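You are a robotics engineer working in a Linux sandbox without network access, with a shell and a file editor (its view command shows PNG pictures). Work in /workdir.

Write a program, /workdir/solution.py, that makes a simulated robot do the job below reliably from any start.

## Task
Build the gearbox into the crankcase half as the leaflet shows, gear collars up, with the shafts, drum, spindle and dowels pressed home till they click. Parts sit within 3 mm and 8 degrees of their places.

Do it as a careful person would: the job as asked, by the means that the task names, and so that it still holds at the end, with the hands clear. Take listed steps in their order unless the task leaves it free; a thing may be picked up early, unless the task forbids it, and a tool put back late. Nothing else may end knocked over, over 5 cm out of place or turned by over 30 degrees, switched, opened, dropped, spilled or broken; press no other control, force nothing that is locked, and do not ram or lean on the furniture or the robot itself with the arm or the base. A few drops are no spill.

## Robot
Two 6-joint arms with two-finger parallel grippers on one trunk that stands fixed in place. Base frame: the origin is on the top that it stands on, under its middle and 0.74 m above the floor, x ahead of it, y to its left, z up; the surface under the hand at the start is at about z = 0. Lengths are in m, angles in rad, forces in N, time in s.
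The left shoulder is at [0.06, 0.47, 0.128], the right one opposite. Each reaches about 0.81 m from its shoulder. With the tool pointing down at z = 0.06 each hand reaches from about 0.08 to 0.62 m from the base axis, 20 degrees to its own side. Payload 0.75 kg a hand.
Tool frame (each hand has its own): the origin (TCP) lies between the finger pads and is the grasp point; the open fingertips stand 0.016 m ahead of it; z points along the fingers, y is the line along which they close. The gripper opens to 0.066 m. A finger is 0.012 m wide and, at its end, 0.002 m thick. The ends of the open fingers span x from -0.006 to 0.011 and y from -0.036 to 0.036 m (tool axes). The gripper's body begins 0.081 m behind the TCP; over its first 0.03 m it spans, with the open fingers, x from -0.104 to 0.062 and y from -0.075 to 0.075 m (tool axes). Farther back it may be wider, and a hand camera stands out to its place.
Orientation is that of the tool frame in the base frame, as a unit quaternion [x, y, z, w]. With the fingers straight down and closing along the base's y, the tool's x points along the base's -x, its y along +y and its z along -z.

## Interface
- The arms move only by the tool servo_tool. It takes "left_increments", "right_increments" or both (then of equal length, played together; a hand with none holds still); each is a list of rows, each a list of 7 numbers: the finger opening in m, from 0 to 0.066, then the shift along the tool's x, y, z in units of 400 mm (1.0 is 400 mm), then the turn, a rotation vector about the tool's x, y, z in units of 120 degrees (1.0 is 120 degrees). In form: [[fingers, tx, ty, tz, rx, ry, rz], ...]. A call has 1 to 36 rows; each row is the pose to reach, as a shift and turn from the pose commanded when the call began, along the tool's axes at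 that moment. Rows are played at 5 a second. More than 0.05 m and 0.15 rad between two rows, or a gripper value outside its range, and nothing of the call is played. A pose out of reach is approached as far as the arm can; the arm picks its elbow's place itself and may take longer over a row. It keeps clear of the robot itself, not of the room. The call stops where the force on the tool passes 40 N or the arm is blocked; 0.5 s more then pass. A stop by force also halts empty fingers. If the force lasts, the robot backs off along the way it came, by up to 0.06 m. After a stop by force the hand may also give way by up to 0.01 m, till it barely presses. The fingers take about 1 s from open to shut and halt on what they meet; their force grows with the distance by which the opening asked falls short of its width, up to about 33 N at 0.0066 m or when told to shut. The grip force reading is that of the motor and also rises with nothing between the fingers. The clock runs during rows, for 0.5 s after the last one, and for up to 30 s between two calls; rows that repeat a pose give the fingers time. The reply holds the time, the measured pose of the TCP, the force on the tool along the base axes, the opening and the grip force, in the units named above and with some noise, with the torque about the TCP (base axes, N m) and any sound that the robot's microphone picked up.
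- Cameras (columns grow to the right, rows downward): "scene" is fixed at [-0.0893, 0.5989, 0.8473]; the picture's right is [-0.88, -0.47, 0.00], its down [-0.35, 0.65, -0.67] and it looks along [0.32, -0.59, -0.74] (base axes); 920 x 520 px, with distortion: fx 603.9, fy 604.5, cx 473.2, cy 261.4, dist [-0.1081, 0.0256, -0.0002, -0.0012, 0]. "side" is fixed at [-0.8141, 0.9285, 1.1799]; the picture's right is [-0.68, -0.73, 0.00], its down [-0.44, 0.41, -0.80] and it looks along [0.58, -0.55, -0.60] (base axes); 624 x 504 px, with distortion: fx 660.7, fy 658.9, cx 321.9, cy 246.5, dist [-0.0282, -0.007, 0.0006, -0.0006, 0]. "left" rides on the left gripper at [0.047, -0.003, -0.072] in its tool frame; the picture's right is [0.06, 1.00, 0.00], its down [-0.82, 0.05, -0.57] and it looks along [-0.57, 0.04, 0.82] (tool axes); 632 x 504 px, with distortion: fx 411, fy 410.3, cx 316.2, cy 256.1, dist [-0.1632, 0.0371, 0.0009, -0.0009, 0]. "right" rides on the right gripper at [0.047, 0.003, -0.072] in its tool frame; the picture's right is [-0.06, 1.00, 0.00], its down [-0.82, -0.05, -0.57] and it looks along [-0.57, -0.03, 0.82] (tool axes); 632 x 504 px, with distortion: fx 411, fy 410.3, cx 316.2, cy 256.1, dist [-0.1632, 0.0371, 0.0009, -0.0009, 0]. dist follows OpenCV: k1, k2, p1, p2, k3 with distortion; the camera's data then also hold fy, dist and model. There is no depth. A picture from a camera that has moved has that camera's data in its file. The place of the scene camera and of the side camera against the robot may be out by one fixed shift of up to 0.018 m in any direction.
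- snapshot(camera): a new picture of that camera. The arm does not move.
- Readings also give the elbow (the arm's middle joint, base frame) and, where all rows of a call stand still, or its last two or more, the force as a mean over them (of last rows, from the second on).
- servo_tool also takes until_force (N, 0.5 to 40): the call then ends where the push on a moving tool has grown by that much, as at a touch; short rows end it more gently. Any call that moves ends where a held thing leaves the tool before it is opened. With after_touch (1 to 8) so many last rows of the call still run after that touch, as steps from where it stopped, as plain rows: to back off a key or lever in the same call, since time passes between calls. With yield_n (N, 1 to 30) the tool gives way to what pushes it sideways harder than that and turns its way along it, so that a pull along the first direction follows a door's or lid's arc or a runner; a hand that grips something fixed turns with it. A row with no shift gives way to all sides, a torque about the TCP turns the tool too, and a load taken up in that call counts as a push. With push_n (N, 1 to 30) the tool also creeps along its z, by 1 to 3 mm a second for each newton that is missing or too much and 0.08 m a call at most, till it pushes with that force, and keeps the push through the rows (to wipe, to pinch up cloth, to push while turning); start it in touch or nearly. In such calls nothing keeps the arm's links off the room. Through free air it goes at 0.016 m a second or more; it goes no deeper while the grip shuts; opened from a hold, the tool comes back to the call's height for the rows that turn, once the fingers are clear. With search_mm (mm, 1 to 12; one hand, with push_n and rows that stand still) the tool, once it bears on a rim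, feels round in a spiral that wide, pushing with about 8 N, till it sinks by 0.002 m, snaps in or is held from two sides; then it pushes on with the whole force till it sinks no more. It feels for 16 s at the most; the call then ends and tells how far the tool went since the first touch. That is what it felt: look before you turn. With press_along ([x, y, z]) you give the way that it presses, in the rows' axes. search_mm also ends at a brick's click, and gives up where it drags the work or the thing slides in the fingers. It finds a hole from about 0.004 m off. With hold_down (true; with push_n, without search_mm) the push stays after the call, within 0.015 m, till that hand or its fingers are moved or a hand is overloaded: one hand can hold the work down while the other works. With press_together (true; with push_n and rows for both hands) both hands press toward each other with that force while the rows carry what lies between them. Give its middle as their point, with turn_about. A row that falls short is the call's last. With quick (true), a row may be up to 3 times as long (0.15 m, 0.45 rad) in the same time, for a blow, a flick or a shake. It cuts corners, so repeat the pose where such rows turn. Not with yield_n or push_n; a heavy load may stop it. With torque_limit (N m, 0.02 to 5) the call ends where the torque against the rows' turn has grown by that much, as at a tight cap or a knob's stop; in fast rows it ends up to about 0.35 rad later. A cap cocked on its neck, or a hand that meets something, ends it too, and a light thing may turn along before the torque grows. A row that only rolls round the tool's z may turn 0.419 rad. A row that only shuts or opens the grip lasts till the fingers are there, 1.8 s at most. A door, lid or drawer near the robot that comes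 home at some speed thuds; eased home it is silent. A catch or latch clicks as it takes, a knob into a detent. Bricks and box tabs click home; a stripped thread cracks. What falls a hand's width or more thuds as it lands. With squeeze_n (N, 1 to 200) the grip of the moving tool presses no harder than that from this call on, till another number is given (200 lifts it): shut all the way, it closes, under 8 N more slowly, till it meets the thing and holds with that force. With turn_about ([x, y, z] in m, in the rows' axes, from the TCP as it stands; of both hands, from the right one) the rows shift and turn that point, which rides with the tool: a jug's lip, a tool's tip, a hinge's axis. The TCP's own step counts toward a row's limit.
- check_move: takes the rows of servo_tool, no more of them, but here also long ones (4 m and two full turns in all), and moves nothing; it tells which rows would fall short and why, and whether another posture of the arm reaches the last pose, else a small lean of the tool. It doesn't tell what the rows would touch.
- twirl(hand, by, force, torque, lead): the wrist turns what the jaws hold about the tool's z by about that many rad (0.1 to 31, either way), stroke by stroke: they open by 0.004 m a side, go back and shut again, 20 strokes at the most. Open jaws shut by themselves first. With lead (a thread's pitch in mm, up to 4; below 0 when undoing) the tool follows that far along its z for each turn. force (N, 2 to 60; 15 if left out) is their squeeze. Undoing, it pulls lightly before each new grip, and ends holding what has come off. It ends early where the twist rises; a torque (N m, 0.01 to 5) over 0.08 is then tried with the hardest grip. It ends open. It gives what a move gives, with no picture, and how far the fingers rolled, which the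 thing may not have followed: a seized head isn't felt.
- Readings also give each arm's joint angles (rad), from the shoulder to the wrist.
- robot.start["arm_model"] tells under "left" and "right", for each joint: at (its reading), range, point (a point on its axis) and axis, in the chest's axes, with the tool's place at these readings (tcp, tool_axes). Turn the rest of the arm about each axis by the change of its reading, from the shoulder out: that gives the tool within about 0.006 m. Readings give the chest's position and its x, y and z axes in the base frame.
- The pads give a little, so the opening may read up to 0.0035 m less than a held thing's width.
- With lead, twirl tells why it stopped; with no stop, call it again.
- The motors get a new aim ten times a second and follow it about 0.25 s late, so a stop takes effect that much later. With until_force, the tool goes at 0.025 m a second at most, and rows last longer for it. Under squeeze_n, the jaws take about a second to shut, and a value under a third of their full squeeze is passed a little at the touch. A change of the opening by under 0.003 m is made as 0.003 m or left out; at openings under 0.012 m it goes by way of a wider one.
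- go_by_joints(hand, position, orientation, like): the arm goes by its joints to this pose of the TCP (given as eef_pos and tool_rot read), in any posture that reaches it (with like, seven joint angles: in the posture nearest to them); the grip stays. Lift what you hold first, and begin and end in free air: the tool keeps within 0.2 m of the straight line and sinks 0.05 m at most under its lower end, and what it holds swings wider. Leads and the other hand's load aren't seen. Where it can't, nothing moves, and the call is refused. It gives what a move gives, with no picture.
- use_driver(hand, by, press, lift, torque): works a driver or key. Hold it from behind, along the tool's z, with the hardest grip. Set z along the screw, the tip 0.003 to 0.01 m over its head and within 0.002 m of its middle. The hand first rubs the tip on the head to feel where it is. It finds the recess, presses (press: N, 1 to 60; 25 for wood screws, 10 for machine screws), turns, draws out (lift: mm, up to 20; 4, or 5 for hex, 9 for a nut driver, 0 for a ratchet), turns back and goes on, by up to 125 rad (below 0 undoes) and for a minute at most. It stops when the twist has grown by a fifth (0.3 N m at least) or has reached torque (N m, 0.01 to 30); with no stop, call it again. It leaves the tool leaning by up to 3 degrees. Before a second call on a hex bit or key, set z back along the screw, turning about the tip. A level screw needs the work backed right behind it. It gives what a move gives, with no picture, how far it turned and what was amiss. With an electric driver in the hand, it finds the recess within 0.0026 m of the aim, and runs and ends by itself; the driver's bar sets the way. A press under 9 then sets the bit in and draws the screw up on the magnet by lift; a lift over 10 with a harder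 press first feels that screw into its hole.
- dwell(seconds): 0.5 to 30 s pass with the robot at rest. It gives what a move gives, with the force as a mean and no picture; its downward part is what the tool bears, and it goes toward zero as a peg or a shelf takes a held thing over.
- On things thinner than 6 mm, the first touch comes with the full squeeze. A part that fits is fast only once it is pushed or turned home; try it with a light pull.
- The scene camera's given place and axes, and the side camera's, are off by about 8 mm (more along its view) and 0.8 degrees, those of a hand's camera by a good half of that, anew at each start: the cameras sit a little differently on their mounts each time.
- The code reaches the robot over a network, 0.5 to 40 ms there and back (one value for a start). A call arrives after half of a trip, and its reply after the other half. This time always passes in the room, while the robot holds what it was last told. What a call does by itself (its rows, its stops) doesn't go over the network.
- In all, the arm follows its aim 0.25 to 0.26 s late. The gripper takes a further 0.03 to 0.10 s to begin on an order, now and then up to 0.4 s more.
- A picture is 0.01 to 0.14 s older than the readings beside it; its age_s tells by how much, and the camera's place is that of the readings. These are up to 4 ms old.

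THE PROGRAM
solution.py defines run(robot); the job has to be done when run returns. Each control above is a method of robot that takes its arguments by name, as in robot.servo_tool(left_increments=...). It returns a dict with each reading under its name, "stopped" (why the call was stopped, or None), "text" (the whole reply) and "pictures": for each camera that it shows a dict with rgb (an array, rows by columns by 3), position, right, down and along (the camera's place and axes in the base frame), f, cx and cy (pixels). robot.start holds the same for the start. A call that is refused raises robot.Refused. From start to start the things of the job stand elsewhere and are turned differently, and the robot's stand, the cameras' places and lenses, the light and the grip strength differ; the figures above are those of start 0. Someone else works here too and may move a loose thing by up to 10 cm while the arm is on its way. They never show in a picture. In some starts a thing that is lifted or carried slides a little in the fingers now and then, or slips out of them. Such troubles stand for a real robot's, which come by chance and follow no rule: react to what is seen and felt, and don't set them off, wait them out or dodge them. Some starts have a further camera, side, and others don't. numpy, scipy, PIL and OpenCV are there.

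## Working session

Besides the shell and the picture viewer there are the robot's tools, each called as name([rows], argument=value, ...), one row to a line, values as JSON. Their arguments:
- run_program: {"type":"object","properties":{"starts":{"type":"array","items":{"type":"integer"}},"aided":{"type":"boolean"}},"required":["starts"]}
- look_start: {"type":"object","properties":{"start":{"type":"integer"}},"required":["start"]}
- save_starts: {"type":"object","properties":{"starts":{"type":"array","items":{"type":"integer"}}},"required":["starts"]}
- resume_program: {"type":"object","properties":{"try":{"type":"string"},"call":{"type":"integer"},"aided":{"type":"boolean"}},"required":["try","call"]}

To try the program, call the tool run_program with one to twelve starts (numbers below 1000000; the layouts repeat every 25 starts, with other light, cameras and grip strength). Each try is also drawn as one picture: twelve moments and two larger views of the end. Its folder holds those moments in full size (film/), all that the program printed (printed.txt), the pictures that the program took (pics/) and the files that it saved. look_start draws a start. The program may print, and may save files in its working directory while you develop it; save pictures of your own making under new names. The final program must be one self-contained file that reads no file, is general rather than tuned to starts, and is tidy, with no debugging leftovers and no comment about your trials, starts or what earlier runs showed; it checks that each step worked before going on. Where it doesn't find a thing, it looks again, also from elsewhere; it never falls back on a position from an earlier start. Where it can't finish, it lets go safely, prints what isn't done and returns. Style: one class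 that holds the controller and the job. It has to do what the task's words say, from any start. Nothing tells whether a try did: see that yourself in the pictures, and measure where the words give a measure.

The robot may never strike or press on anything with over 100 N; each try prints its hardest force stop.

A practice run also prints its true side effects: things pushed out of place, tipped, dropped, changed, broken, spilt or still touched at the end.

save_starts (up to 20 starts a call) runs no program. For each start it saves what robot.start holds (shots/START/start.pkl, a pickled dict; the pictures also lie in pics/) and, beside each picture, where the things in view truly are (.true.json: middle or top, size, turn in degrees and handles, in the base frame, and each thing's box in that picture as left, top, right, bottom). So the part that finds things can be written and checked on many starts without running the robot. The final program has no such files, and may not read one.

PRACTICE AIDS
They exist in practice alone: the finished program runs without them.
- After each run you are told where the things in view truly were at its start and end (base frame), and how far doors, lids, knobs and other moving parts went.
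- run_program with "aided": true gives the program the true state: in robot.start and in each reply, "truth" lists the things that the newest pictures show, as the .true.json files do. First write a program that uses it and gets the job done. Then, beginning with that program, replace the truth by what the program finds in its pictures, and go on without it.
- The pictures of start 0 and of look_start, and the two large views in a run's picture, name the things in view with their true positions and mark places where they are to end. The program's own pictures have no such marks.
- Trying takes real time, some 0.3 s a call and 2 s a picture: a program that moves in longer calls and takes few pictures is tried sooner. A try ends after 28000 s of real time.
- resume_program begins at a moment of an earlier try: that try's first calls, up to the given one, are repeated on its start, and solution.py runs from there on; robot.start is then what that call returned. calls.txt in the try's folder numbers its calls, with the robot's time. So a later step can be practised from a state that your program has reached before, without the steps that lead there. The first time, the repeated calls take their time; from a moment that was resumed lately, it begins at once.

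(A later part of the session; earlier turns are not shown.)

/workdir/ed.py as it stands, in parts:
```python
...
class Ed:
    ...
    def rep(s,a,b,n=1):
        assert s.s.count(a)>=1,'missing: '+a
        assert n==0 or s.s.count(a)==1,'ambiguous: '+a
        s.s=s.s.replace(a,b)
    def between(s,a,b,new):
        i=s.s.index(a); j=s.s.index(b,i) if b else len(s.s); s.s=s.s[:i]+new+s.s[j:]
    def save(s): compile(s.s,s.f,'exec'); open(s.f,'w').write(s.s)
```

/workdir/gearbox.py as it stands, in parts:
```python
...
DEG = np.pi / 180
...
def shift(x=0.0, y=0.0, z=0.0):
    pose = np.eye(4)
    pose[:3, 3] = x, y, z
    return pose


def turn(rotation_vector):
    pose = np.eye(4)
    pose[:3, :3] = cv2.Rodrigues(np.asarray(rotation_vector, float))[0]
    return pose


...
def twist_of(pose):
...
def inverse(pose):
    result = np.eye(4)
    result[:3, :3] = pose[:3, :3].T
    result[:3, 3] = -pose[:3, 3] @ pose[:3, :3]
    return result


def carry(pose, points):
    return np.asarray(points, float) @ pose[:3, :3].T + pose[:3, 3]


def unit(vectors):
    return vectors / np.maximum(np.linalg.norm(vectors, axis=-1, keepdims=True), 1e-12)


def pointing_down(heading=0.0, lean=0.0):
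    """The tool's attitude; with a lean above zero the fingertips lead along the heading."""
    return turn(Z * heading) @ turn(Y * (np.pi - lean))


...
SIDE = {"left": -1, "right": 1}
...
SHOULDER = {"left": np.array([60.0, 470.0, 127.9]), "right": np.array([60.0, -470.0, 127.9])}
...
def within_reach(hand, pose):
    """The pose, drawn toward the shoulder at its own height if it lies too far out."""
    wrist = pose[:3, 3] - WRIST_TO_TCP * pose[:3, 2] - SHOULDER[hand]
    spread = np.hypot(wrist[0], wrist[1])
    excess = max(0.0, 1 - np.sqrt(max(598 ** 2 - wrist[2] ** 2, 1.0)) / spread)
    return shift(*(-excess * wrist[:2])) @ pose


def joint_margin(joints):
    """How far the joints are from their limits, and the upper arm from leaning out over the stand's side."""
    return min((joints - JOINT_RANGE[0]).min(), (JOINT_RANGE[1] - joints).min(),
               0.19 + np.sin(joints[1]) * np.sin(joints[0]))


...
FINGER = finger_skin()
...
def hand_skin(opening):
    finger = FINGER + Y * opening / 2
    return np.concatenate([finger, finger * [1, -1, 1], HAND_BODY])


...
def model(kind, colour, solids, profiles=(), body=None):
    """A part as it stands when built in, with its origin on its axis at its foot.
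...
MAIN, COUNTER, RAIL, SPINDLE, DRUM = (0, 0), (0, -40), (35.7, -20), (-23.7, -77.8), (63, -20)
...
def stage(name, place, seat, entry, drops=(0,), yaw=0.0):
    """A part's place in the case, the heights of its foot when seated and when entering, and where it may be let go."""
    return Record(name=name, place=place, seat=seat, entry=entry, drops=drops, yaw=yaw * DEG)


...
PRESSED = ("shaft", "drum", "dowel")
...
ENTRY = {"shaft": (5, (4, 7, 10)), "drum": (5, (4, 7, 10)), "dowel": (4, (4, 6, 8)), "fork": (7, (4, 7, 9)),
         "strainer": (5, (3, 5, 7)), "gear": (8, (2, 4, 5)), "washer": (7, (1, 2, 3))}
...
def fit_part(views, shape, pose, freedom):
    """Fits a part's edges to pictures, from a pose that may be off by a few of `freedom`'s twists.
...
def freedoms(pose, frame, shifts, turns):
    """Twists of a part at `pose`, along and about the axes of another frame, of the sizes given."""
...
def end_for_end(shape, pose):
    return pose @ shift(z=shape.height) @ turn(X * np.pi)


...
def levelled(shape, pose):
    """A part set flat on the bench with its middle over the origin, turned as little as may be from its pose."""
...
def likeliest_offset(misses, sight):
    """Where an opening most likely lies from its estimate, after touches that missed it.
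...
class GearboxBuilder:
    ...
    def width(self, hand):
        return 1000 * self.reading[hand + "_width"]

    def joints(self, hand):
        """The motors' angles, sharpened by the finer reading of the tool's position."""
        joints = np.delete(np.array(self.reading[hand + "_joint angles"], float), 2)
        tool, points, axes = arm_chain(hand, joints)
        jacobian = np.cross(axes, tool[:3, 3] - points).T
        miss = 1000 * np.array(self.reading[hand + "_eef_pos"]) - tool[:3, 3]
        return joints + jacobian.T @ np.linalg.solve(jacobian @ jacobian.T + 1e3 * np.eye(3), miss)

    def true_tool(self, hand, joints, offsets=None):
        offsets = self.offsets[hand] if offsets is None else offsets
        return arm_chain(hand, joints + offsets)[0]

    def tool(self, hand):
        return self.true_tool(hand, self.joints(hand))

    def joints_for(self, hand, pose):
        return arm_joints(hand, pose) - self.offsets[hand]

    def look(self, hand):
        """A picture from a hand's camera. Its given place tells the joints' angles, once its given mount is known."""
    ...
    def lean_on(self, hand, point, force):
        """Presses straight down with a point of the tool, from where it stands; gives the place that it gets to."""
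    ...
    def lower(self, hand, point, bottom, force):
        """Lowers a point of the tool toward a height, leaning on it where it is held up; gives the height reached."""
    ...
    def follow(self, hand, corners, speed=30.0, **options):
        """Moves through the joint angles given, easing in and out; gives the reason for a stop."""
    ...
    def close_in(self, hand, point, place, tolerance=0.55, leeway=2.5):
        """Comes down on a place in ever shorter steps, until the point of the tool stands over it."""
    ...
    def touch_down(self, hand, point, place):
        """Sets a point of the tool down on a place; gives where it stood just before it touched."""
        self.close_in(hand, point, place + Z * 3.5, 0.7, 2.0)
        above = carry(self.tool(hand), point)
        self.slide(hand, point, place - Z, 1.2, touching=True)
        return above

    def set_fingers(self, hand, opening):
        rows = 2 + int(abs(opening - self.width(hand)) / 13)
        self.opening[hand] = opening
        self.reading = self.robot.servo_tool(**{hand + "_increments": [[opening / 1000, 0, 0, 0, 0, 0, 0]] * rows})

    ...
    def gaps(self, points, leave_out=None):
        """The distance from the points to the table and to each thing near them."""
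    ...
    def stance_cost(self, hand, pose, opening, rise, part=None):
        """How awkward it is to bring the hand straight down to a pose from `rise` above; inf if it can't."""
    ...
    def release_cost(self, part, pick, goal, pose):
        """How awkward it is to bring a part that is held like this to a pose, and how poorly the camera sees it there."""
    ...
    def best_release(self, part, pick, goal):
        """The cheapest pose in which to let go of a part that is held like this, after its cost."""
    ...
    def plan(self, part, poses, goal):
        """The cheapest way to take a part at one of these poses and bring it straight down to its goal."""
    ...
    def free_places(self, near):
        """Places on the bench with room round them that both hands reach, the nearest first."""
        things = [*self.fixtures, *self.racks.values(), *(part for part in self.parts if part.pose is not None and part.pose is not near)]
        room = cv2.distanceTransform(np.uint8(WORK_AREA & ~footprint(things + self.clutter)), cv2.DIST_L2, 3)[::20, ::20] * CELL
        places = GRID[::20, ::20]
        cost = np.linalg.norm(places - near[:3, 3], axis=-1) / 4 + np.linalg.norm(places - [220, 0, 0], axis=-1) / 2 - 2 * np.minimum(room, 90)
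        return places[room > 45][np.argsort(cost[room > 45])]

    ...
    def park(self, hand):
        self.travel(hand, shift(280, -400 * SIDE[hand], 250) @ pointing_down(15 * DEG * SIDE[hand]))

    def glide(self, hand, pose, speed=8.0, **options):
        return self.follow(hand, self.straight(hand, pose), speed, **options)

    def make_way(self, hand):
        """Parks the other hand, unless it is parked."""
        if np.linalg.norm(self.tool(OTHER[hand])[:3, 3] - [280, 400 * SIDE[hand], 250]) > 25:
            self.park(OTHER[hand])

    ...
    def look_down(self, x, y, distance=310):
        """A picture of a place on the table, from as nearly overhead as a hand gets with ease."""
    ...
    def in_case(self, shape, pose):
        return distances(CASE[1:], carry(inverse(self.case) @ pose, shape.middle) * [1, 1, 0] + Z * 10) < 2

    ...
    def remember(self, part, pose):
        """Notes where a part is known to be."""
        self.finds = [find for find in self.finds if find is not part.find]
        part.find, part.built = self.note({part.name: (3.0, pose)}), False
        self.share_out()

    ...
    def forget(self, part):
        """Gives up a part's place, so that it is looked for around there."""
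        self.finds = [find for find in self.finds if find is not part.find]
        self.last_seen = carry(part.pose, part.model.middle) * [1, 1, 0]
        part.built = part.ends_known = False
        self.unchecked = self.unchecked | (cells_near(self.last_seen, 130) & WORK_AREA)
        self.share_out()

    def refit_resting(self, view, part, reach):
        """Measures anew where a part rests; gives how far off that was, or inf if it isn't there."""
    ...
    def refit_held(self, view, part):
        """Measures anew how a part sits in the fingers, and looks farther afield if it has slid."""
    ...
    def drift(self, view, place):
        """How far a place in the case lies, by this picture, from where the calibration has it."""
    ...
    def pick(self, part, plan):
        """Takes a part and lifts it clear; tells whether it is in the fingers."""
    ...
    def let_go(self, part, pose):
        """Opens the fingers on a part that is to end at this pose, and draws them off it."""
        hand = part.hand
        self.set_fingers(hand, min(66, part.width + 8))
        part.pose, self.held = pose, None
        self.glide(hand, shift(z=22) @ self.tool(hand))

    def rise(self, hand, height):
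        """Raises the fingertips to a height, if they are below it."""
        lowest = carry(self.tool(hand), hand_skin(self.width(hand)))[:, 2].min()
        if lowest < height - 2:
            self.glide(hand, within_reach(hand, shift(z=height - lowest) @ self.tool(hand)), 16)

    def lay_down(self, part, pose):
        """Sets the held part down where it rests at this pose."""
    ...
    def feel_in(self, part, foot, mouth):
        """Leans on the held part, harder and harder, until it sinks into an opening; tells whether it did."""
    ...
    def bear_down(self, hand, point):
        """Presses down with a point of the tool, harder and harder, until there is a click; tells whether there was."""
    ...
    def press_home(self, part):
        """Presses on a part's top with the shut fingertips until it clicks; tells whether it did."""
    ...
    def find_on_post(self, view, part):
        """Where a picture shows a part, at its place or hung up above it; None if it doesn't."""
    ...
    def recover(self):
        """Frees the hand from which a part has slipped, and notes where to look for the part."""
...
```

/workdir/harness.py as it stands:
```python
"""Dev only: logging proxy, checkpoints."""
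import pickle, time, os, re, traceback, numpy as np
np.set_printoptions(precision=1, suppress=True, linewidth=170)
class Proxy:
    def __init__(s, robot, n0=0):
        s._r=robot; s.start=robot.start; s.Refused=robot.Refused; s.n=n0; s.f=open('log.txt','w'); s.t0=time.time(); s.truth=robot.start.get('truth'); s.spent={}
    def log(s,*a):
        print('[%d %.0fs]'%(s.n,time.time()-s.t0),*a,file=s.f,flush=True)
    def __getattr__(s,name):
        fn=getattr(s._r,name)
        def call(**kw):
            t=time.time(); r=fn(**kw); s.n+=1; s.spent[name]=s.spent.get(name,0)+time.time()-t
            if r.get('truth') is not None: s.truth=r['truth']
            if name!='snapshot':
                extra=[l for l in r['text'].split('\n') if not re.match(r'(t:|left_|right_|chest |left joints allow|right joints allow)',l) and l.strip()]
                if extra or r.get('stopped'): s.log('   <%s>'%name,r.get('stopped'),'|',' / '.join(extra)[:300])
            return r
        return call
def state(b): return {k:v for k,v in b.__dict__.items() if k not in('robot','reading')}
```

```bash
cd /workdir && sed -n 1260,1640p gearbox.py; cat exp.py
```

```text
                    fits = [(name, *fit_part(best_views(views, carry(way @ slot, MODELS[name].middle), 35), MODELS[name], way @ slot,
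                                             freedoms(way @ slot, way, (1.5, 1.5, 0), (0, 0, 0)))) for name, slot in rack.slots]
                    ways.append((sum(fit[2] for fit in fits), way, fits))
                _, pose, fits = max(ways, key=lambda way: way[0])
                self.racks[index] = Record(pose=pose, solids=board + rack.ribs)
                for name, pose, found in fits:
                    if found > 0.28:
                        self.note({name: (1 + found, pose)})

    def resting_freedom(self, shape, pose, reach):
        """How a resting part may differ from its pose; across the plate's edge it may also be tilted."""
        points = carry(pose, shape.skin)
        propped = self.on_plate(points, 2).any() and not self.on_plate(points, -12).all()
        return freedoms(pose, shift(*carry(pose, shape.middle)), (reach, reach, 3 * propped), (5 * propped, 5 * propped, 5))

    def identify(self, views, spot, names):
        """What may lie near a spot: for the likeliest of the parts named, a score and a pose."""
        views = best_views(views, spot, 36, 3)
        colours = tints_at(views[0], spot + GRID[:16, :16] - GRID[8, 8])
        floor, guesses, readings = shift(*spot[:2], PLATE_TOP * self.on_plate(spot, 10)), [], {}
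        for name in names:
            shape = MODELS[name]
            if np.mean(colours == shape.colour) > 0.08:
                guesses.append((*max((match_silhouette(views[0], shape, floor @ pose, 20) for pose in resting_poses(shape)),
                                     key=lambda match: match[0]), name))
        for fit, pose, name in sorted(guesses, key=lambda guess: -guess[0])[:3]:
            shape = MODELS[name]
            if fit > 0.33:
                open_views = [view for view in views if match_silhouette(view, shape, pose, 8)[0] > 0.75 * fit] or views
                pose, found = fit_part(open_views, shape, pose, self.resting_freedom(shape, pose, 1.5))
                fit = np.mean([match_silhouette(view, shape, pose, 1)[0] for view in open_views])
                score = fit + found + (0.7 * teeth_fit(open_views, shape, pose) - 0.55 if shape.kind == "gear" else 0)
                if score > 0.85 and found > 0.25 and not self.in_case(shape, pose):
                    readings[name] = score, drum_by_grooves(open_views, pose) if shape.kind == "drum" else pose
        return readings

    def note(self, readings):
        """Keeps what may lie at a place, unless something surer is noted there."""
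        name, (score, pose) = max(readings.items(), key=lambda item: item[1][0])
        find = Record(readings=readings, score=score, centre=carry(pose, MODELS[name].middle), reach=min(np.ptp(MODELS[name].skin, axis=0)[:2].max(), 30))
        rivals = [other for other in self.finds if np.linalg.norm(other.centre - find.centre) < (other.reach + find.reach) / 2.3]
        if all(other.score < score for other in rivals):
            self.finds = [other for other in self.finds if not any(other is rival for rival in rivals)] + [find]
        return find

    def remember(self, part, pose):
        """Notes where a part is known to be."""
        self.finds = [find for find in self.finds if find is not part.find]
        part.find, part.built = self.note({part.name: (3.0, pose)}), False
        self.share_out()

    def share_out(self):
        """Gives each part that isn't built in the find that suits it best, or none."""
        parts = [part for part in self.parts if not part.built and part is not self.held]
        scores = np.array([[find.readings.get(part.name, (0,))[0] + 0.001 * (find is part.find) for find in self.finds]
                           + [0.01] * len(parts) for part in parts])
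        for part, column in zip(parts, linear_sum_assignment(scores, maximize=True)[1] if parts else ()):
            part.find = self.finds[column] if column < len(self.finds) else None
            part.pose = part.find.readings[part.name][1] if part.find else None
        known = [*self.fixtures, *self.racks.values(), *(part for part in self.parts if part.pose is not None)]
        strange = cv2.blur(np.float32(self.filled & ~widened(footprint(known), 22)), (8, 8))[::8, ::8] > 0.4
        self.clutter = [Record(pose=np.eye(4), solids=[disc(11, 0, 40, x, y) for x, y, _ in GRID[::8, ::8][strange]])] * bool(strange.any())

    def take_stock(self, views, shares):
        """Notes the racks and the loose parts that these views show; gives the spots where something lies."""
        clear = ~widened(~shares[BENCH:].any(0), 14)
        bare = shares[BENCH] + shares[RED] * self.on_plate(GRID, 3)
        self.filled, self.unchecked = self.filled & (bare < 0.5), self.unchecked & ~clear
        self.finds = [find for find in self.finds if find.centre[2] > 28 or bare[cells_near(find.centre, 12)].mean() < 0.9]
        self.find_racks(views)
        self.share_out()
        fixed = widened(footprint([*self.fixtures[:1], Record(pose=self.case, solids=CASE[1:]), *self.fixtures[2:], *self.racks.values()]), 5)
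        density = cv2.GaussianBlur(np.float32((1 - bare) * (shares[BENCH:].any(0) & ~fixed)), (0, 0), 3)
        peaks = (density == cv2.dilate(density, np.ones((11, 11)))) & (density > 0.27) & clear & WORK_AREA
        names = {part.name for part in self.parts if not part.built and (part.pose is None or part.pose[2, 2] < 0.7 or part.pose[2, 3] < 3)}
        spots = []
        for spot in GRID[peaks][np.argsort(-density[peaks])]:
            if all(np.linalg.norm(spot - other) > 16 for other in spots):
                spots.append(spot)
                readings = self.identify(views, spot, sorted(names))
                if readings:
                    self.note(readings)
        self.share_out()
        return spots

    def survey(self, views):
        """Maps the bench from the views given and from a round of views from above."""
        self.fixtures.append(Record(pose=np.eye(4), solids=[block((100, 0), (700, 0), 900, 0, 115)]))
        self.fixtures.append(Record(pose=self.case @ shift(170, 0) @ turn(Y * 25 * DEG), solids=[block((0, 0), (250, 0), 500, 0, 320)]))
        views = views + [view for view in (self.look_down(*place) for place in SURVEY) if view]
        del self.fixtures[1:]
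        self.map_bench(views)

    def map_bench(self, views):
        shares = chart(views, 3.5 + PLATE_TOP * self.on_plate(GRID))
        self.find_surroundings(shares)
        self.filled, self.unchecked = shares[BENCH:].any(0) & (shares[BENCH] < 0.35) & WORK_AREA, WORK_AREA
        for spot in self.take_stock(views, shares):
            if all(np.linalg.norm((find.centre - spot)[:2]) > 30 for find in self.finds):
                self.unchecked = self.unchecked | cells_near(spot, 25)

    def search(self, missing, near):
        """Looks over the unchecked places, those near a point first, and then anew over the whole bench."""
        for distance in (250, 290, 220):
            while missing():
                self.unchecked = self.unchecked & ~footprint(self.fixtures[:1] + self.fixtures[2:])
                interest = cv2.GaussianBlur(np.float32(self.unchecked), (0, 0), 14)
                interest *= self.unchecked / (1 + (np.linalg.norm(GRID - near, axis=-1) / 200) ** 2)
                if interest.max() < 0.004:
                    break
                place = GRID[np.unravel_index(interest.argmax(), interest.shape)]
                self.unchecked = self.unchecked & ~cells_near(place, 35)
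                view = self.look_down(*place[:2], distance)
                if view:
                    self.take_stock([view], chart([view], 3.5 + PLATE_TOP * self.on_plate(GRID)))
            if not missing():
                return True
            self.unchecked = WORK_AREA
        return False

    # ------------------------------------------------------------ handling

    def forget(self, part):
        """Gives up a part's place, so that it is looked for around there."""
        self.finds = [find for find in self.finds if find is not part.find]
        self.last_seen = carry(part.pose, part.model.middle) * [1, 1, 0]
        part.built = part.ends_known = False
        self.unchecked = self.unchecked | (cells_near(self.last_seen, 130) & WORK_AREA)
        self.share_out()

    def refit_resting(self, view, part, reach):
        """Measures anew where a part rests; gives how far off that was, or inf if it isn't there."""
        shape, before = part.model, part.pose
        freedom = np.r_[self.resting_freedom(shape, before, reach), freedoms(before, np.eye(4), (0, 0, 1.0), (0, 0, 0))]
        pose, found = fit_part([view], shape, before, freedom)
        if found < 0.25:
            return np.inf
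        part.pose = pose
        part.find.readings = {part.name: (2.0, pose)}
        return np.linalg.norm(carry(pose, shape.middle) - carry(before, shape.middle))

    def refit_held(self, view, part):
        """Measures anew how a part sits in the fingers, and looks farther afield if it has slid."""
        pose, pads, fits = view.tool @ inverse(part.grip), view.tool @ shift(z=10), []
        for slack in (1, 4):
            fits.append(fit_part([view], part.model, pose, freedoms(pose, pads, (1.2 * slack, 0.4, 1.2 * slack), (0.5, 3 * slack, 0.5))))
            if fits[0][1] > 0.8 * part.clarity:
                break
        pose, part.clarity = max(fits[0], (fits[-1][0], 0.85 * fits[-1][1]), key=lambda fit: fit[1])
        if part.clarity > 0.22:
            part.grip = inverse(pose) @ view.tool
        return part.clarity > 0.22

    def drift(self, view, place):
        """How far a place in the case lies, by this picture, from where the calibration has it."""
        assembly = Record(body=[solid for solid in CASE if solid[5] > 0 and solid[7] != 54], profiles=list(CASE_RINGS))
        for part in self.parts:
            if part.built:
                x, y, z = carry(inverse(self.case), part.pose[:3, 3])
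                assembly.body += [disc(radius, bottom + z, top + z, x, y) for *_, radius, bottom, top in part.solids if radius]
                assembly.profiles += [(line + (x, y), top + z, top + z) for line, bottom, top in part.model.profiles if bottom == top]
        hidden = finger_mask(view).astype(np.uint8)
        for points in self.held.model.corners if self.held else ():
            hull = project(view, carry(view.tool @ inverse(self.held.grip), points * [1.15, 1.15, 1]))
            cv2.fillConvexPoly(hidden, cv2.convexHull(hull.astype(np.int32)), 1)
        view = Record(**{**vars(view), "edges": np.where(hidden, 0, edge_field(view)), "hidden": hidden > 0})
        pose, found = fit_part([view], assembly, self.case, freedoms(self.case, shift(*place), (1.0, 1.0, 0.6), (0.12, 0.12, 0.15)))
        return (carry(pose @ inverse(self.case), place) - place) * (found > 0.25)

    def pick(self, part, plan):
        """Takes a part and lifts it clear; tells whether it is in the fingers."""
        hand, pads, part.pose = plan.hand, Z * 10, plan.pose
        self.make_way(hand)
        self.opening[hand] = max(plan.opening, 50)
        self.travel(hand, shift(z=42) @ part.pose @ plan.grip)
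        moved = self.refit_resting(self.look(hand), part, 3.5)
        if moved < np.inf:
            self.glide(hand, shift(z=17) @ part.pose @ plan.grip)
            moved = self.refit_resting(self.look(hand), part, 1.5)
        self.opening[hand] = plan.opening
        if moved < 4 and not self.close_in(hand, pads, carry(part.pose @ plan.grip, pads), 0.7, 1.2):
            self.set_fingers(hand, 0)
        if not -4 < self.width(hand) - plan.width < 2:
            self.set_fingers(hand, plan.opening)
            self.glide(hand, shift(z=40) @ self.tool(hand))
            if moved == np.inf or not self.in_case(part.model, part.pose):
                self.forget(part)
            return False
        part.hand, part.grip, part.width, part.clarity = hand, inverse(part.pose) @ self.tool(hand), self.width(hand), 0.5
        self.held, self.finds = part, [find for find in self.finds if find is not part.find]
        self.glide(hand, shift(z=25) @ self.tool(hand), 6)
        self.refit_held(self.look(hand), part)
        return True

    def let_go(self, part, pose):
        """Opens the fingers on a part that is to end at this pose, and draws them off it."""
        hand = part.hand
        self.set_fingers(hand, min(66, part.width + 8))
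        part.pose, self.held = pose, None
        self.glide(hand, shift(z=22) @ self.tool(hand))

    def rise(self, hand, height):
        """Raises the fingertips to a height, if they are below it."""
        lowest = carry(self.tool(hand), hand_skin(self.width(hand)))[:, 2].min()
        if lowest < height - 2:
            self.glide(hand, within_reach(hand, shift(z=height - lowest) @ self.tool(hand)), 16)

    def lay_down(self, part, pose):
        """Sets the held part down where it rests at this pose."""
        hand, middle = part.hand, part.model.middle
        self.travel(hand, shift(z=25) @ pose @ part.grip)
        self.refit_held(self.look(hand), part)
        self.glide(hand, shift(z=14) @ pose @ part.grip, 5)
        point, place = carry(inverse(part.grip), middle), carry(pose, middle)
        self.touch_down(hand, point, place + Z * max(0.0, RACK_TOP - pose[2, 3]) * (part.model.kind == "shaft"))
        self.lower(hand, point, place[2] - 0.5, 3)
        self.lean_on(hand, point, 0)
        self.let_go(part, pose)
        self.rise(hand, pose[2, 3] + part.model.height + 30)
        self.remember(part, pose)

    def feel_in(self, part, foot, mouth):
        """Leans on the held part, harder and harder, until it sinks into an opening; tells whether it did."""
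        least, forces = ENTRY[part.model.kind]
        place = carry(self.tool(part.hand), foot)
        for force in forces + forces[-1:] * 3:
            before, place = place, self.lean_on(part.hand, foot, force)
            if np.hypot(*(place - mouth)[:2]) > 7 or self.reading["stopped"]:
                break
            if place[2] < mouth[2] - least:
                return True
            if force == forces[-1] and place[2] > before[2] - 0.4:
                break
        return False

    def insert(self, part, goal):
        """Brings the held part over its place and feels it in; gives the pose that it is to end in, or None."""
        hand, release, limit = part.hand, None, 0.0
        for _ in range(12):
            if release is None or self.release_cost(part, part, goal, release) > limit:
                cost, release = self.best_release(part, part, goal)
                if cost > 70:
                    break
                mouth, misses, limit = shift(z=goal.entry - release[2, 3]) @ release, [], cost + 10
                self.travel(hand, shift(z=35) @ mouth @ part.grip)
                self.refit_held(self.look(hand), part)
            self.glide(hand, shift(z=15) @ mouth @ part.grip, 5)
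            view = self.look(hand)
            self.refit_held(view, part)
            foot, place = inverse(part.grip)[:3, 3], mouth[:3, 3] + self.drift(view, mouth[:3, 3])
            aim = place + likeliest_offset(misses, unit(place - view.camera[:3, 3]))
            misses.append(self.touch_down(hand, foot, aim) - place)
            if self.feel_in(part, foot, place):
                depth = place[2] - self.lower(hand, foot, place[2] + release[2, 3] - goal.entry, ENTRY[part.model.kind][1][1])
                self.lean_on(hand, foot, 0)
                part.drop = max(0.0, goal.entry - depth - goal.pose[2, 3])
                return shift(z=goal.pose[2, 3] - release[2, 3]) @ release
            self.glide(hand, shift(z=place[2] + 22 - self.lean_on(hand, foot, 0)[2]) @ self.tool(hand), 6)
        return None

    def bear_down(self, hand, point):
        """Presses down with a point of the tool, harder and harder, until there is a click; tells whether there was."""
        start, clicked = carry(self.tool(hand), point), False
        for force in (6, 12, 17, 21, 25):
            travel = self.lean_on(hand, point, force) - start
            clicked = "heard: snap" in self.reading["text"]
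            if (clicked or self.reading["stopped"] or self.reading[hand + "_wrist_force"][2] > 31
                    or np.hypot(travel[0], travel[1]) > 5 or travel[2] < -10):
                break
        self.lean_on(hand, point, 0)
        return clicked

    def press_home(self, part):
        """Presses on a part's top with the shut fingertips until it clicks; tells whether it did."""
        top, tip = carry(part.pose, Z * (part.model.height + 2)), np.array([2.5, 0, 16])
        stances = [(hand, shift(*top) @ pointing_down(heading * DEG, lean * DEG) @ shift(*-tip))
                   for lean in (0, 8, -8, 15, -15, 25) for heading in range(0, 360, 15) for hand in SIDE]
        hand, stance = min(stances, key=lambda option: self.stance_cost(*option, 0, 30, part) + 2 * (option[0] != part.hand))
        self.make_way(hand)
        self.opening[hand] = 0
        for _ in range(2):
            self.travel(hand, shift(z=20) @ stance)
            aim = top + self.drift(self.look(hand), top)
            self.touch_down(hand, tip, aim)
            clicked = self.bear_down(hand, tip)
            bore = carry(self.tool(hand), tip) - aim
            self.rise(hand, top[2] + 30)
            if clicked or np.hypot(bore[0], bore[1]) < 2.5 and abs(bore[2]) < 3:
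                break
        self.rise(hand, 145)
        return clicked

    def find_on_post(self, view, part):
        """Where a picture shows a part, at its place or hung up above it; None if it doesn't."""
        seat, fits = shift(*self.drift(view, part.pose[:3, 3])) @ part.pose, []
        for height in np.arange(0, part.drop + 5, 3):
            pose = shift(z=height) @ seat
            fits.append(fit_part([view], part.model, pose, freedoms(pose, pose, (0.3, 0.3, 0.8), (0.5 + height / 3,) * 2 + (3,))))
            if fits[0][1] > 0.4:
                break
        pose, found = max(fits[0], *((pose, found - 0.08) for pose, found in fits), key=lambda fit: fit[1])
        return part.pose @ inverse(seat) @ pose if found > 0.22 else None

    # ------------------------------------------------------------ the job

    def deliver(self, part, goal):
        """Brings the held part to its goal in the case; tells whether it is home."""
        hand, origin, pressed = part.hand, part.pose, part.model.kind in PRESSED
        seat = self.insert(part, goal)
        if seat is None:
            self.lay_down(part, origin)
            return False
        clicked = part.model.kind in ("shaft", "drum") and part.drop < 4 and self.bear_down(hand, inverse(part.grip)[:3, 3])
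        self.let_go(part, seat)
        seen = seat if clicked else self.find_on_post(self.look(hand), part)
        self.rise(hand, 145)
        if seen is None:
            view = self.look_down(*seat[:2, 3], 260)
            seen = view and self.find_on_post(view, part)
        if pressed and not clicked and seen is not None:
            clicked = self.press_home(part)
        if clicked or not pressed and seen is not None and seen[2, 3] < seat[2, 3] + 2.5:
            part.built = True
        elif seen is None:
            self.forget(part)
        else:
            part.ends_known = True
            self.remember(part, end_for_end(part.model, seat) if part.model.kind == "dowel" else seen)
        return part.built

    def recover(self):
        """Frees the hand from which a part has slipped, and notes where to look for the part."""
        part, self.held = self.held, None
        hand, tool = part.hand, self.tool(part.hand)
        part.pose = tool @ inverse(part.grip)
        if self.width(hand) > 1.5:
            self.held, part.width = part, 0.0
            drop = shift(*self.free_places(tool)[0]) @ shift(*-part.pose[:3, 3]) @ tool
            self.travel(hand, shift(z=40) @ drop)
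            self.lower(hand, Z * 16, 3, 1)
            self.let_go(part, self.tool(hand) @ inverse(part.grip))
        self.rise(hand, 145)
        self.forget(part)

    def build_in(self, stage, part):
        """Does one stage of the leaflet; tells whether it is done."""
        for _ in range(12):
            if not self.search(lambda: part.pose is None, self.last_seen):
                break
            plan = self.plan_stage(part, stage)
            try:
                if plan.cost == np.inf:
                    self.forget(part)
                elif self.pick(part, plan):
                    if plan.goal.entry is None:
                        self.lay_down(part, plan.goal.pose)
                    elif self.deliver(part, plan.goal):
                        return True
            except InterruptedError:
                self.recover()
        return False

    def run(self):
        try:
            self.survey(self.calibrate())
            self.search(lambda: any(part.pose is None for part in self.parts), self.case[:3, 3] * [1, 1, 0])
            for stage, part in zip(STAGES, self.parts):
                if not self.build_in(stage, part):
                    break
        except self.robot.Refused as refusal:
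            print("Stopped:", refusal)
            if self.held:
                self.recover()
        for hand in SIDE:
            self.park(hand)
        missing = [part.name for part in self.parts if not part.built]
        print("Not built in: " + ", ".join(missing) if missing else "The gearbox is built.")


def run(robot):
    GearboxBuilder(robot).run()
from gearbox import *
from harness import *
import gearbox
def hl(T):
    h=np.arctan2(-T[0,1],T[1,1]); return round(h/DEG),round(np.arctan2(T[0,2]*np.cos(h)+T[1,2]*np.sin(h),-T[2,2])/DEG)
FIT=[]; _fit=gearbox.fit_part
def _f(*a,**k):
    r=_fit(*a,**k); FIT.append((a[2],*r)); del FIT[:-3]; return r
gearbox.fit_part=_f
class Exp(GearboxBuilder):
    def log(s,*a): s.robot.log(*a)
    def keep(s,view,tag,part,before,after,extra=''):
        v=Record(**{k:x for k,x in vars(view).items() if k not in('channels','edges','hidden','tints')}); v.tag=tag; v.n=s.robot.n; v.name=part.name; v.expect=before; v.fitted=after
        v.rgb=cv2.imencode('.jpg',v.rgb,[1,97])[1]
        c=carry(after,part.model.middle); d=twist_of(inverse(view.tool)@after@inverse(before)@view.tool); msg=''
        ts=[t for t in s.robot.truth or [] if t['name']==part.name]
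        if ts:
            t=min(ts,key=lambda t:np.linalg.norm(1000*np.array(t['centre'])-c)); msg='truth-fit %s tilt %s yaw %.0f'%(1000*np.array(t['centre'])-c,t['tilt'],t['yaw'])
        s.log('  ',tag,'moved',after[:3,3]-before[:3,3],'rot',d[3:]/DEG,'tilt %.1f'%(np.arccos(after[2,2].clip(-1,1))/DEG),'found %.2f'%FIT[-1][2],msg,extra)
        os.makedirs('v',exist_ok=True); pickle.dump(v,open('v/%03d.pkl'%v.n,'wb'))
    def refit_resting(s,v,p,*a):
        b=p.pose; r=super().refit_resting(v,p,*a); s.keep(v,'rest',p,b,p.pose,'MISSING'*int(r==np.inf)); return r
    def refit_held(s,v,p):
        g=p.grip; r=super().refit_held(v,p); s.keep(v,'held',p,v.tool@inverse(g),v.tool@inverse(p.grip),'w %.1f'%v.width); return r
    def find_on_post(s,v,p):
        r=super().find_on_post(v,p); s.keep(v,'seat',p,*FIT[-1][:2],'drop %.1f -> '%p.drop+('NOT SEEN' if r is None else 'up %.1f'%(r[2,3]-p.pose[2,3]))); return r
    def touch_down(s,h,pt,place):
        s.aim=place; r=super().touch_down(h,pt,place); s.log('   TAP from',r-place,'to',carry(s.tool(h),pt)-place,'q2 %.2f'%s.joints(h)[2]); return r
    def lean_on(s,h,pt,f):
        r=super().lean_on(h,pt,f)
        if f: s.log('     lean',f,r-getattr(s,'aim',0),'F',np.round(s.reading.get(h+'_mean force',s.reading[h+'_wrist_force'])))
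        return r
    def lower(s,h,pt,bottom,f):
        n=s.robot.n; r=super().lower(h,pt,bottom,f); s.log('   lower',s.robot.n-n,'to %.1f'%bottom,'got %.1f'%r); return r
    def recover(s):
        s.log('SLIPPED',s.held.name,'width',s.width(s.held.hand),'at',s.tool(s.held.hand)[:3,3]); super().recover()
    def forget(s,p):
        s.log('FORGET',p.name); super().forget(p)
    def build_in(s,stage,part):
        k=[p is part for p in s.parts].index(True); checkpoint(s,k); r=super().build_in(stage,part); s.log('STAGE',k,stage.name,'done' if r else 'FAILED'); return r
    def drift(s,v,p):
        r=super().drift(v,p); s.log('   drift',r,'%.2f'%FIT[-1][2]); return r
    def plan_stage(s,part,stage):
        t=time.time(); p=super().plan_stage(part,stage)
        s.log('plan',part.name,carry(part.pose,part.model.middle),'cost %.1f'%p.cost,*([p.hand,hl(p.pose@p.grip),'to',p.goal.pose[:3,3]] if p.cost<np.inf else []),'%.0fs'%(time.time()-t)); return p
    def look_down(s,x,y,*a):
        v=super().look_down(x,y,*a)
        if a:
            s.log('look_down',x,y,*a,v and v.hand,'missing',[p.name for p in s.parts if p.pose is None])
            if v:
                os.makedirs('v',exist_ok=True); w=Record(**{k:x for k,x in vars(v).items() if k!='channels'},tag='search',n=s.robot.n); w.rgb=cv2.imencode('.jpg',v.rgb,[1,97])[1]; pickle.dump(w,open('v/%03d.pkl'%w.n,'wb'))
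        return v
    def map_bench(s,views):
        pickle.dump(([Record(**{k:x for k,x in vars(v).items() if k!='channels'}) for v in views],s.case,s.offsets,s.mount),open('survey.pkl','wb')); super().map_bench(views)
    def close_in(s,h,pt,place,*a,**k):
        n=s.robot.n; r=super().close_in(h,pt,place,*a,**k); e=carry(s.tool(h),pt)-place
        if not a[1:] or a[1]!=2.0: s.log('   close_in',s.robot.n-n,'->',e)
        return r
    def set_fingers(s,h,o):
        T=s.tool(h); super().set_fingers(h,o); s.log('   fingers %.0f -> %.1f'%(o,s.width(h)),'tool moved',s.tool(h)[:3,3]-T[:3,3])
def checkpoint(b,k):
    pickle.dump((k,b.robot.n,state(b)),open('ck%02d.pkl'%k,'wb')); b.log('== checkpoint',k)
def boot(robot,cls,ck=None):
    if ck:
        k,n,st=pickle.load(open('/workdir/runs/'+ck,'rb')); b=cls(Proxy(robot,n)); b.__dict__.update(st)
        for p in b.parts: p.model=MODELS[p.name]; p.solids=p.model.solids
        return b,k
    return cls(Proxy(robot)),None

def main(robot,ck=None,stages=None,cls=Exp):
    b,k=boot(robot,cls,ck)
    try:
        if k is None and stages is None: return b.run()
        if k is None:
            b.survey(b.calibrate()); b.log('case',b.case[:3,3])
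            b.search(lambda: any(p.pose is None for p in b.parts),b.case[:3,3]*[1,1,0])
        for k in stages or range(k,len(STAGES)):
            if not b.build_in(STAGES[k],b.parts[k]): print('FAILED',k,STAGES[k].name); break
    except Exception:
        b.log(traceback.format_exc()); print(traceback.format_exc()[-600:])
```

```bash
cd /workdir && cat ed.py && cat lg.sh && cp gearbox.py tmp/gearbox_v7.py
```

```text
"""Dev: small editing helpers."""
class Ed:
    def __init__(s,f='/workdir/gearbox.py'): s.f=f; s.s=open(f).read()
    def rep(s,a,b,n=1):
        assert s.s.count(a)>=1,'missing: '+a
        assert n==0 or s.s.count(a)==1,'ambiguous: '+a
        s.s=s.s.replace(a,b)
    def between(s,a,b,new):
        i=s.s.index(a); j=s.s.index(b,i) if b else len(s.s); s.s=s.s[:i]+new+s.s[j:]
    def save(s): compile(s.s,s.f,'exec'); open(s.f,'w').write(s.s)
#!/bin/bash
# lg.sh RUN START [from] [lines]
awk -v f=${3:-0} '{n=substr($1,2)+0} n>=f' /workdir/runs/$1_start$2/log.txt | grep -v "close_in\|checkpoint\|fingers [1-9]\|stops so far: [0-9]*, the hardest at [0-9]* N$" | cut -c1-${W:-135} | head -${4:-80}
```

```bash
cd /workdir && cat > tmp/e1.py <<'EOF'
from ed import Ed
e=Ed()
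# 1 order
e.rep('''stage("mainshaft", MAIN, 28.5, 40, (0, 3)), stage("countershaft", COUNTER, 28.5, 40, (0, 3)),''',
      '''stage("countershaft", COUNTER, 28.5, 40, (0, 3)), stage("mainshaft", MAIN, 28.5, 40, (0, 3)),''')
# 2 both openings
e.rep('''def hand_skin(opening):
    finger = FINGER + Y * opening / 2
''','''def hand_skin(*openings):
    finger = np.concatenate([FINGER + Y * opening / 2 for opening in openings])
''')
e.rep('''def stance_cost(self, hand, pose, opening, rise, part=None):''','''def stance_cost(self, hand, pose, openings, rise, part=None):''')
e.rep('''points = carry(pose, hand_skin(opening))''','''points = carry(pose, hand_skin(*openings))''')
e.rep('''((4 / gaps) ** 1.5).sum()''','''((4.3 / gaps) ** 2).sum()''')
e.rep('''self.stance_cost(pick.hand, tool, pick.opening, 40, part)''','''self.stance_cost(pick.hand, tool, (pick.width, pick.opening), 40, part)''')
e.rep('''            goal.known[key] = self.stance_cost(pick.hand, tool, min(66, pick.width + 7), goal.above - pose[2, 3], part)''',
      '''            openings = pick.width, min(66, pick.width + 7)
            goal.known[key] = self.stance_cost(pick.hand, tool, openings, goal.above - pose[2, 3], part)''')
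e.rep('''self.stance_cost(hand, pose, 66, 0)''','''self.stance_cost(hand, pose, (66,), 0)''')
e.rep('''self.stance_cost(*option, 0, 30, part)''','''self.stance_cost(*option, (0,), 30, part)''')
# 6 route
e.between('''    def route(self, hand, goal):''','''    def park(self, hand):''','''    def lifted(self, hand, joints, height):
        """Joint angles near these with the tool at a height: straight above if the arm can, else swung up from the shoulder."""
        pose = self.true_tool(hand, joints)
        above = self.joints_for(hand, within_reach(hand, shift(z=height - pose[2, 3]) @ pose))
        if joint_margin(above) > 0 and abs(above - joints).max() < 0.8:
            return above
        return joints - np.eye(6)[1] * max(0.0, height - pose[2, 3]) / np.hypot(*(pose[:3, 3] - SHOULDER[hand])[:2])

    def route(self, hand, goal, extra_height):
        """Joint angles up from where the hand is, across at the lowest safe height, and down to the goal."""
        start, points, routes = self.tool(hand), hand_skin(self.width(hand))[::2], []
        if self.held is not None and self.held.hand == hand:
            points = np.r_[points, carry(inverse(self.held.grip), self.held.model.skin)]
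        lowest = max(start[2, 3], goal[2, 3]) + extra_height
        for height in np.arange(lowest, max(345, lowest + 1), 20):
            up, down = [self.joints(hand)], [self.joints_for(hand, goal)]
            for path, end in ((up, start), (down, goal)):
                for z in np.arange(height, end[2, 3] + 0.5, -20)[::-1]:
                    path.append(self.lifted(hand, path[-1], z))
            count = int(abs((down[-1] - up[-1]) * [40, 25, 20, 8, 12, 8]).max()) + 2
            across = [self.lifted(hand, joints, height) for joints in np.linspace(up[-1], down[-1], count)]
            room = min(self.gaps(carry(self.true_tool(hand, joints), points)).min() for joints in across)
            routes.append((min(room, 14), -height, up[1:] + across[1:-1] + down[::-1]))
            if room >= 14:
                break
        return max(routes, key=lambda route: route[:2])[2]

    def travel(self, hand, goal):
        """Moves to a pose, and by a higher way if it is stopped; tells whether it got there."""
        return any(not self.follow(hand, self.route(hand, goal, extra), speed) for extra, speed in ((0, 30), (60, 12)))

''')
# 3, 8 pick
e.between('''    def pick(self, part, plan):''','''    def let_go(self, part, pose):''','''    def pick(self, part, plan):
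        """Takes a part and lifts it clear; tells whether it is in the fingers."""
        hand, pads, part.pose = plan.hand, Z * 10, plan.pose
        guided = self.in_case(part.model, part.pose)
        self.make_way(hand)
        self.opening[hand] = max(plan.opening, 50)
        if not self.travel(hand, shift(z=42) @ part.pose @ plan.grip):
            return False
        moved = self.refit_resting(self.look(hand), part, 1.0 if guided else 3.5)
        if moved < np.inf or guided:
            self.opening[hand] = plan.opening if guided else self.opening[hand]
            self.glide(hand, shift(z=17) @ part.pose @ plan.grip)
            moved = self.refit_resting(self.look(hand), part, 1.0 if guided else 1.5)
        self.opening[hand] = plan.opening
        if (moved < 4 or guided) and not self.close_in(hand, pads, carry(part.pose @ plan.grip, pads), 0.7, 1.2):
            self.set_fingers(hand, 0)
        if not -4 < self.width(hand) - plan.width < 2:
            self.set_fingers(hand, plan.opening)
            self.glide(hand, shift(z=40) @ self.tool(hand))
            if moved == np.inf or not guided:
                self.forget(part)
            return False
        x, _, z = carry(inverse(part.pose @ plan.grip) @ self.tool(hand), pads) - pads
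        part.hand, part.grip, part.width, part.clarity = hand, plan.grip @ shift(x, 0, z), self.width(hand), 0.5
        self.held, self.finds = part, [find for find in self.finds if find is not part.find]
        self.glide(hand, shift(z=25) @ self.tool(hand), 6)
        self.refit_held(self.look(hand), part)
        return True

''')
# 4 refit
e.between('''        pose, pads, fits = view.tool @ inverse(part.grip)''','''        if part.clarity > 0.22:''','''        before, pads, fits = view.tool @ inverse(part.grip), view.tool @ shift(z=10), []
        for slack in (1, 4):
            freedom = freedoms(before, pads, (1.2 * slack, 0.4, 1.2 * slack), (0.5, 3 * slack, 0.5))
            pose, found = fit_part([view], part.model, before, freedom)
            slid = np.linalg.norm(carry(pose @ inverse(before), pads[:3, 3]) - pads[:3, 3])
            fits.append((found - 0.01 * (slack + slid), found, pose))
            if found > 0.8 * part.clarity:
                break
        _, part.clarity, pose = max(fits, key=lambda fit: fit[0])
''')
# 4, 5 insert
e.between('''    def insert(self, part, goal):''','''    def bear_down(self, hand, point):''','''    def hover(self, part, pose):
        """Holds a part at a pose, as the camera confirms it; gives the last picture."""
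        for _ in range(3):
            self.glide(part.hand, pose @ part.grip, 5)
            view = self.look(part.hand)
            seen = self.refit_held(view, part)
            miss = twist_of(inverse(pose) @ view.tool @ inverse(part.grip))
            if seen and np.linalg.norm(miss[:3]) < 5 and np.linalg.norm(miss[3:]) < 2.5 * DEG:
                break
            pose = shift(z=3) @ pose
        return view

    def insert(self, part, goal):
        """Brings the held part over its place and feels it in; gives the pose that it is to end in, or None."""
        hand, release, limit = part.hand, None, 0.0
        for _ in range(12):
            if release is None or self.release_cost(part, part, goal, release) > limit:
                cost, release = self.best_release(part, part, goal)
                if cost > 90:
                    break
                mouth, misses, limit = shift(z=goal.entry - release[2, 3]) @ release, [], cost + 10
                if not self.travel(hand, shift(z=35) @ mouth @ part.grip):
                    break
                self.refit_held(self.look(hand), part)
            view = self.hover(part, shift(z=15) @ mouth)
            foot, place = inverse(part.grip)[:3, 3], mouth[:3, 3] + self.drift(view, mouth[:3, 3])
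            aim = place + likeliest_offset(misses, unit(place - view.camera[:3, 3]))
            misses.append(self.touch_down(hand, foot, aim) - place)
            if self.feel_in(part, foot, place):
                depth = place[2] - self.lower(hand, foot, place[2] + release[2, 3] - goal.entry, ENTRY[part.model.kind][1][1])
                part.drop = max(0.0, goal.entry - depth - goal.pose[2, 3])
                if part.drop < 5 or part.model.kind not in ("shaft", "drum"):
                    self.lean_on(hand, foot, 0)
                    return shift(z=goal.pose[2, 3] - release[2, 3]) @ release
            self.glide(hand, shift(z=place[2] + 22 - self.lean_on(hand, foot, 0)[2]) @ self.tool(hand), 6)
        return None

''')
# 7 press_home
e.between('''    def press_home(self, part):''','''    def find_on_post(self, view, part):''','''    def press_home(self, part):
        """Presses on a part's top with the shut fingertips; tells whether it clicked, and whether it was there at all."""
        top, tip = carry(part.pose, Z * (part.model.height + 2)), np.array([2.5, 0, 16])
        stances = [(hand, shift(*top) @ pointing_down(heading * DEG, lean * DEG) @ shift(*-tip))
                   for lean in (0, 8, -8, 15, -15, 25) for heading in range(0, 360, 15) for hand in SIDE]
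        hand, stance = min(stances, key=lambda option: self.stance_cost(*option, (0,), 30, part) + 2 * (option[0] != part.hand))
        self.make_way(hand)
        self.opening[hand], touched = 0, False
        for _ in range(3):
            self.travel(hand, shift(z=20) @ stance)
            aim = top + self.drift(self.look(hand), top)
            self.touch_down(hand, tip, aim)
            touched = touched or self.lean_on(hand, tip, 4)[2] > aim[2] - 5
            clicked = self.bear_down(hand, tip)
            bore = carry(self.tool(hand), tip) - aim
            self.rise(hand, top[2] + 30)
            if clicked or np.hypot(bore[0], bore[1]) < 2.5 and abs(bore[2]) < 4:
                break
        self.rise(hand, 145)
        return clicked, touched

''')
e.between('''    def deliver(self, part, goal):''','''    def recover(self):''','''    def put_back(self, part):
        """Sets the held part down where it came from or, if that was in the case, on a free place."""
        places = [part.pose]
        if self.in_case(part.model, part.pose):
            rest = levelled(part.model, part.pose)
            places = [shift(*place) @ turn(Z * angle * DEG) @ rest for place in self.free_places(part.pose)[:10]
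                      for angle in range(0, 360, 30)]
        self.lay_down(part, min(places, key=lambda pose: self.stance_cost(part.hand, pose @ part.grip, (part.width + 8,), 40, part)))

    def deliver(self, part, goal):
        """Brings the held part to its goal in the case; tells whether it is home."""
        hand, kind, seat = part.hand, part.model.kind, self.insert(part, goal)
        if seat is None:
            self.put_back(part)
            return False
        part.built = kind in ("shaft", "drum") and self.bear_down(hand, inverse(part.grip)[:3, 3])
        self.let_go(part, seat)
        seen = seat if kind in PRESSED else self.find_on_post(self.look(hand), part)
        self.rise(hand, 145)
        if seen is None:
            view = self.look_down(*seat[:2, 3], 260)
            seen = view and self.find_on_post(view, part)
        if kind not in PRESSED:
            part.built = part.drop < 2.5 if seen is None else seen[2, 3] < seat[2, 3] + 2.5
        elif not part.built:
            part.built, touched = self.press_home(part)
            seen = seat if touched else None
        if not part.built and seen is None:
            self.forget(part)
        elif not part.built:
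            part.ends_known = True
            self.remember(part, end_for_end(part.model, seat) if kind == "dowel" else seen)
        return part.built

''')
e.rep('''        except self.robot.Refused as refusal:
            print("Stopped:", refusal)''','''        except (self.robot.Refused, ValueError) as trouble:
            print("Stopped:", trouble)''')
e.save()
EOF
python -m tmp.e1 && grep -n "stance_cost\|hand_skin" gearbox.py exp.py | cut -c1-170; cat harness.py
```

```text
gearbox.py:208:def hand_skin(*openings):
gearbox.py:1019:    def stance_cost(self, hand, pose, openings, rise, part=None):
gearbox.py:1025:        points = carry(pose, hand_skin(*openings))
gearbox.py:1064:        return self.stance_cost(pick.hand, tool, (pick.width, pick.opening), 40, part) + 20 * tool[2, 1] ** 2
gearbox.py:1072:            goal.known[key] = self.stance_cost(pick.hand, tool, openings, goal.above - pose[2, 3], part)
gearbox.py:1170:        start, points, routes = self.tool(hand), hand_skin(self.width(hand))[::2], []
gearbox.py:1217:                best = min(best, (cost + self.stance_cost(hand, pose, (66,), 0), hand, pose), key=lambda option: option[0])
gearbox.py:1472:        lowest = carry(self.tool(hand), hand_skin(self.width(hand)))[:, 2].min()
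gearbox.py:1558:        hand, stance = min(stances, key=lambda option: self.stance_cost(*option, (0,), 30, part) + 2 * (option[0] != part.hand))
gearbox.py:1594:        self.lay_down(part, min(places, key=lambda pose: self.stance_cost(part.hand, pose @ part.grip, (part.width + 8,), 40, part)))
"""Dev only: logging proxy, checkpoints."""
import pickle, time, os, re, traceback, numpy as np
np.set_printoptions(precision=1, suppress=True, linewidth=170)
class Proxy:
    def __init__(s, robot, n0=0):
        s._r=robot; s.start=robot.start; s.Refused=robot.Refused; s.n=n0; s.f=open('log.txt','w'); s.t0=time.time(); s.truth=robot.start.get('truth'); s.spent={}
    def log(s,*a):
        print('[%d %.0fs]'%(s.n,time.time()-s.t0),*a,file=s.f,flush=True)
    def __getattr__(s,name):
        fn=getattr(s._r,name)
        def call(**kw):
            t=time.time(); r=fn(**kw); s.n+=1; s.spent[name]=s.spent.get(name,0)+time.time()-t
            if r.get('truth') is not None: s.truth=r['truth']
            if name!='snapshot':
                extra=[l for l in r['text'].split('\n') if not re.match(r'(t:|left_|right_|chest |left joints allow|right joints allow)',l) and l.strip()]
                if extra or r.get('stopped'): s.log('   <%s>'%name,r.get('stopped'),'|',' / '.join(extra)[:300])
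            return r
        return call
def state(b): return {k:v for k,v in b.__dict__.items() if k not in('robot','reading')}
```

```bash
cd /workdir && cat > tmp/e2.py <<'EOF'
from ed import Ed
e=Ed()
e.rep('''        self.opening[hand] = max(plan.opening, 50)
''','''        self.opening[hand] = plan.opening if guided else max(plan.opening, 50)
''')
e.rep('''            self.opening[hand] = plan.opening if guided else self.opening[hand]
''','')
e.save()
EOF
python -m tmp.e2 && cat tmp/off.py && cat solution.py && cat taps.py
```

```text
import sys,pickle,glob,time; sys.path.insert(0,'/workdir')
from gearbox import *
import numpy as np; np.set_printoptions(precision=1,suppress=True,linewidth=170)
def hl(T):
    h=np.arctan2(-T[0,1],T[1,1]); return round(h/DEG),round(np.arctan2(T[0,2]*np.cos(h)+T[1,2]*np.sin(h),-T[2,2])/DEG)
def offline(ck):
    k,n,st=pickle.load(open('/workdir/runs/'+ck,'rb')); b=GearboxBuilder.__new__(GearboxBuilder); b.__dict__.update(st)
    for p in b.parts: p.model=MODELS[p.name]; p.solids=p.model.solids
    return b
import sys; sys.path.insert(0,'/workdir')
from exp import *
def run(robot): main(robot)
"""Dev: taps per insertion. usage: taps.py RUNPREFIX...   (p=fingertip presses, F forget, S slipped, ! force stop)"""
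import sys,glob,re
short={'mainshaft':'MS','countershaft':'CS','kick spindle':'SP','shift drum':'DR','kick pinion':'PI','oil strainer':'ST','case dowel':'DO','shift fork':'FK','thrust washer':'W'}
for r in sys.argv[1:]:
    for f in sorted(glob.glob(f'/workdir/runs/{r}*/log.txt')):
        out=[]; cur=None; looks=0; last=''
        for l in open(f):
            m=re.search(r'\] plan (.*?) \[',l); last=l
            if 'look_down' in l: looks+=1
            if m:
                if looks>2: out.append(['L',looks,'',0])
                looks=0; cur=[short.get(m.group(1),'g'),0,'',0]; out.append(cur)
            elif cur is not None:
                if 'TAP from' in l:
                    if cur[3]: cur[2]+='p'
                    else: cur[1]+=1
                if re.search(r'fingers [1-9]',l) and cur[1]: cur[3]=1
                if 'FORGET' in l: cur[2]+='F'
                if 'SLIPPED' in l: cur[2]+='S'
                if re.search(r'<servo_tool> (?!None)',l): cur[2]+='!'
                if 'STAGE' in l: cur[2]+='.' if 'done' in l else ' FAILED'
                if 'Traceback' in l: cur[2]+=' CRASH'
        print(f.split('/')[-2],' '.join(f'{a}{b}{c}' for a,b,c,_ in out),'L%d'%looks,last.split(']')[0])
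```

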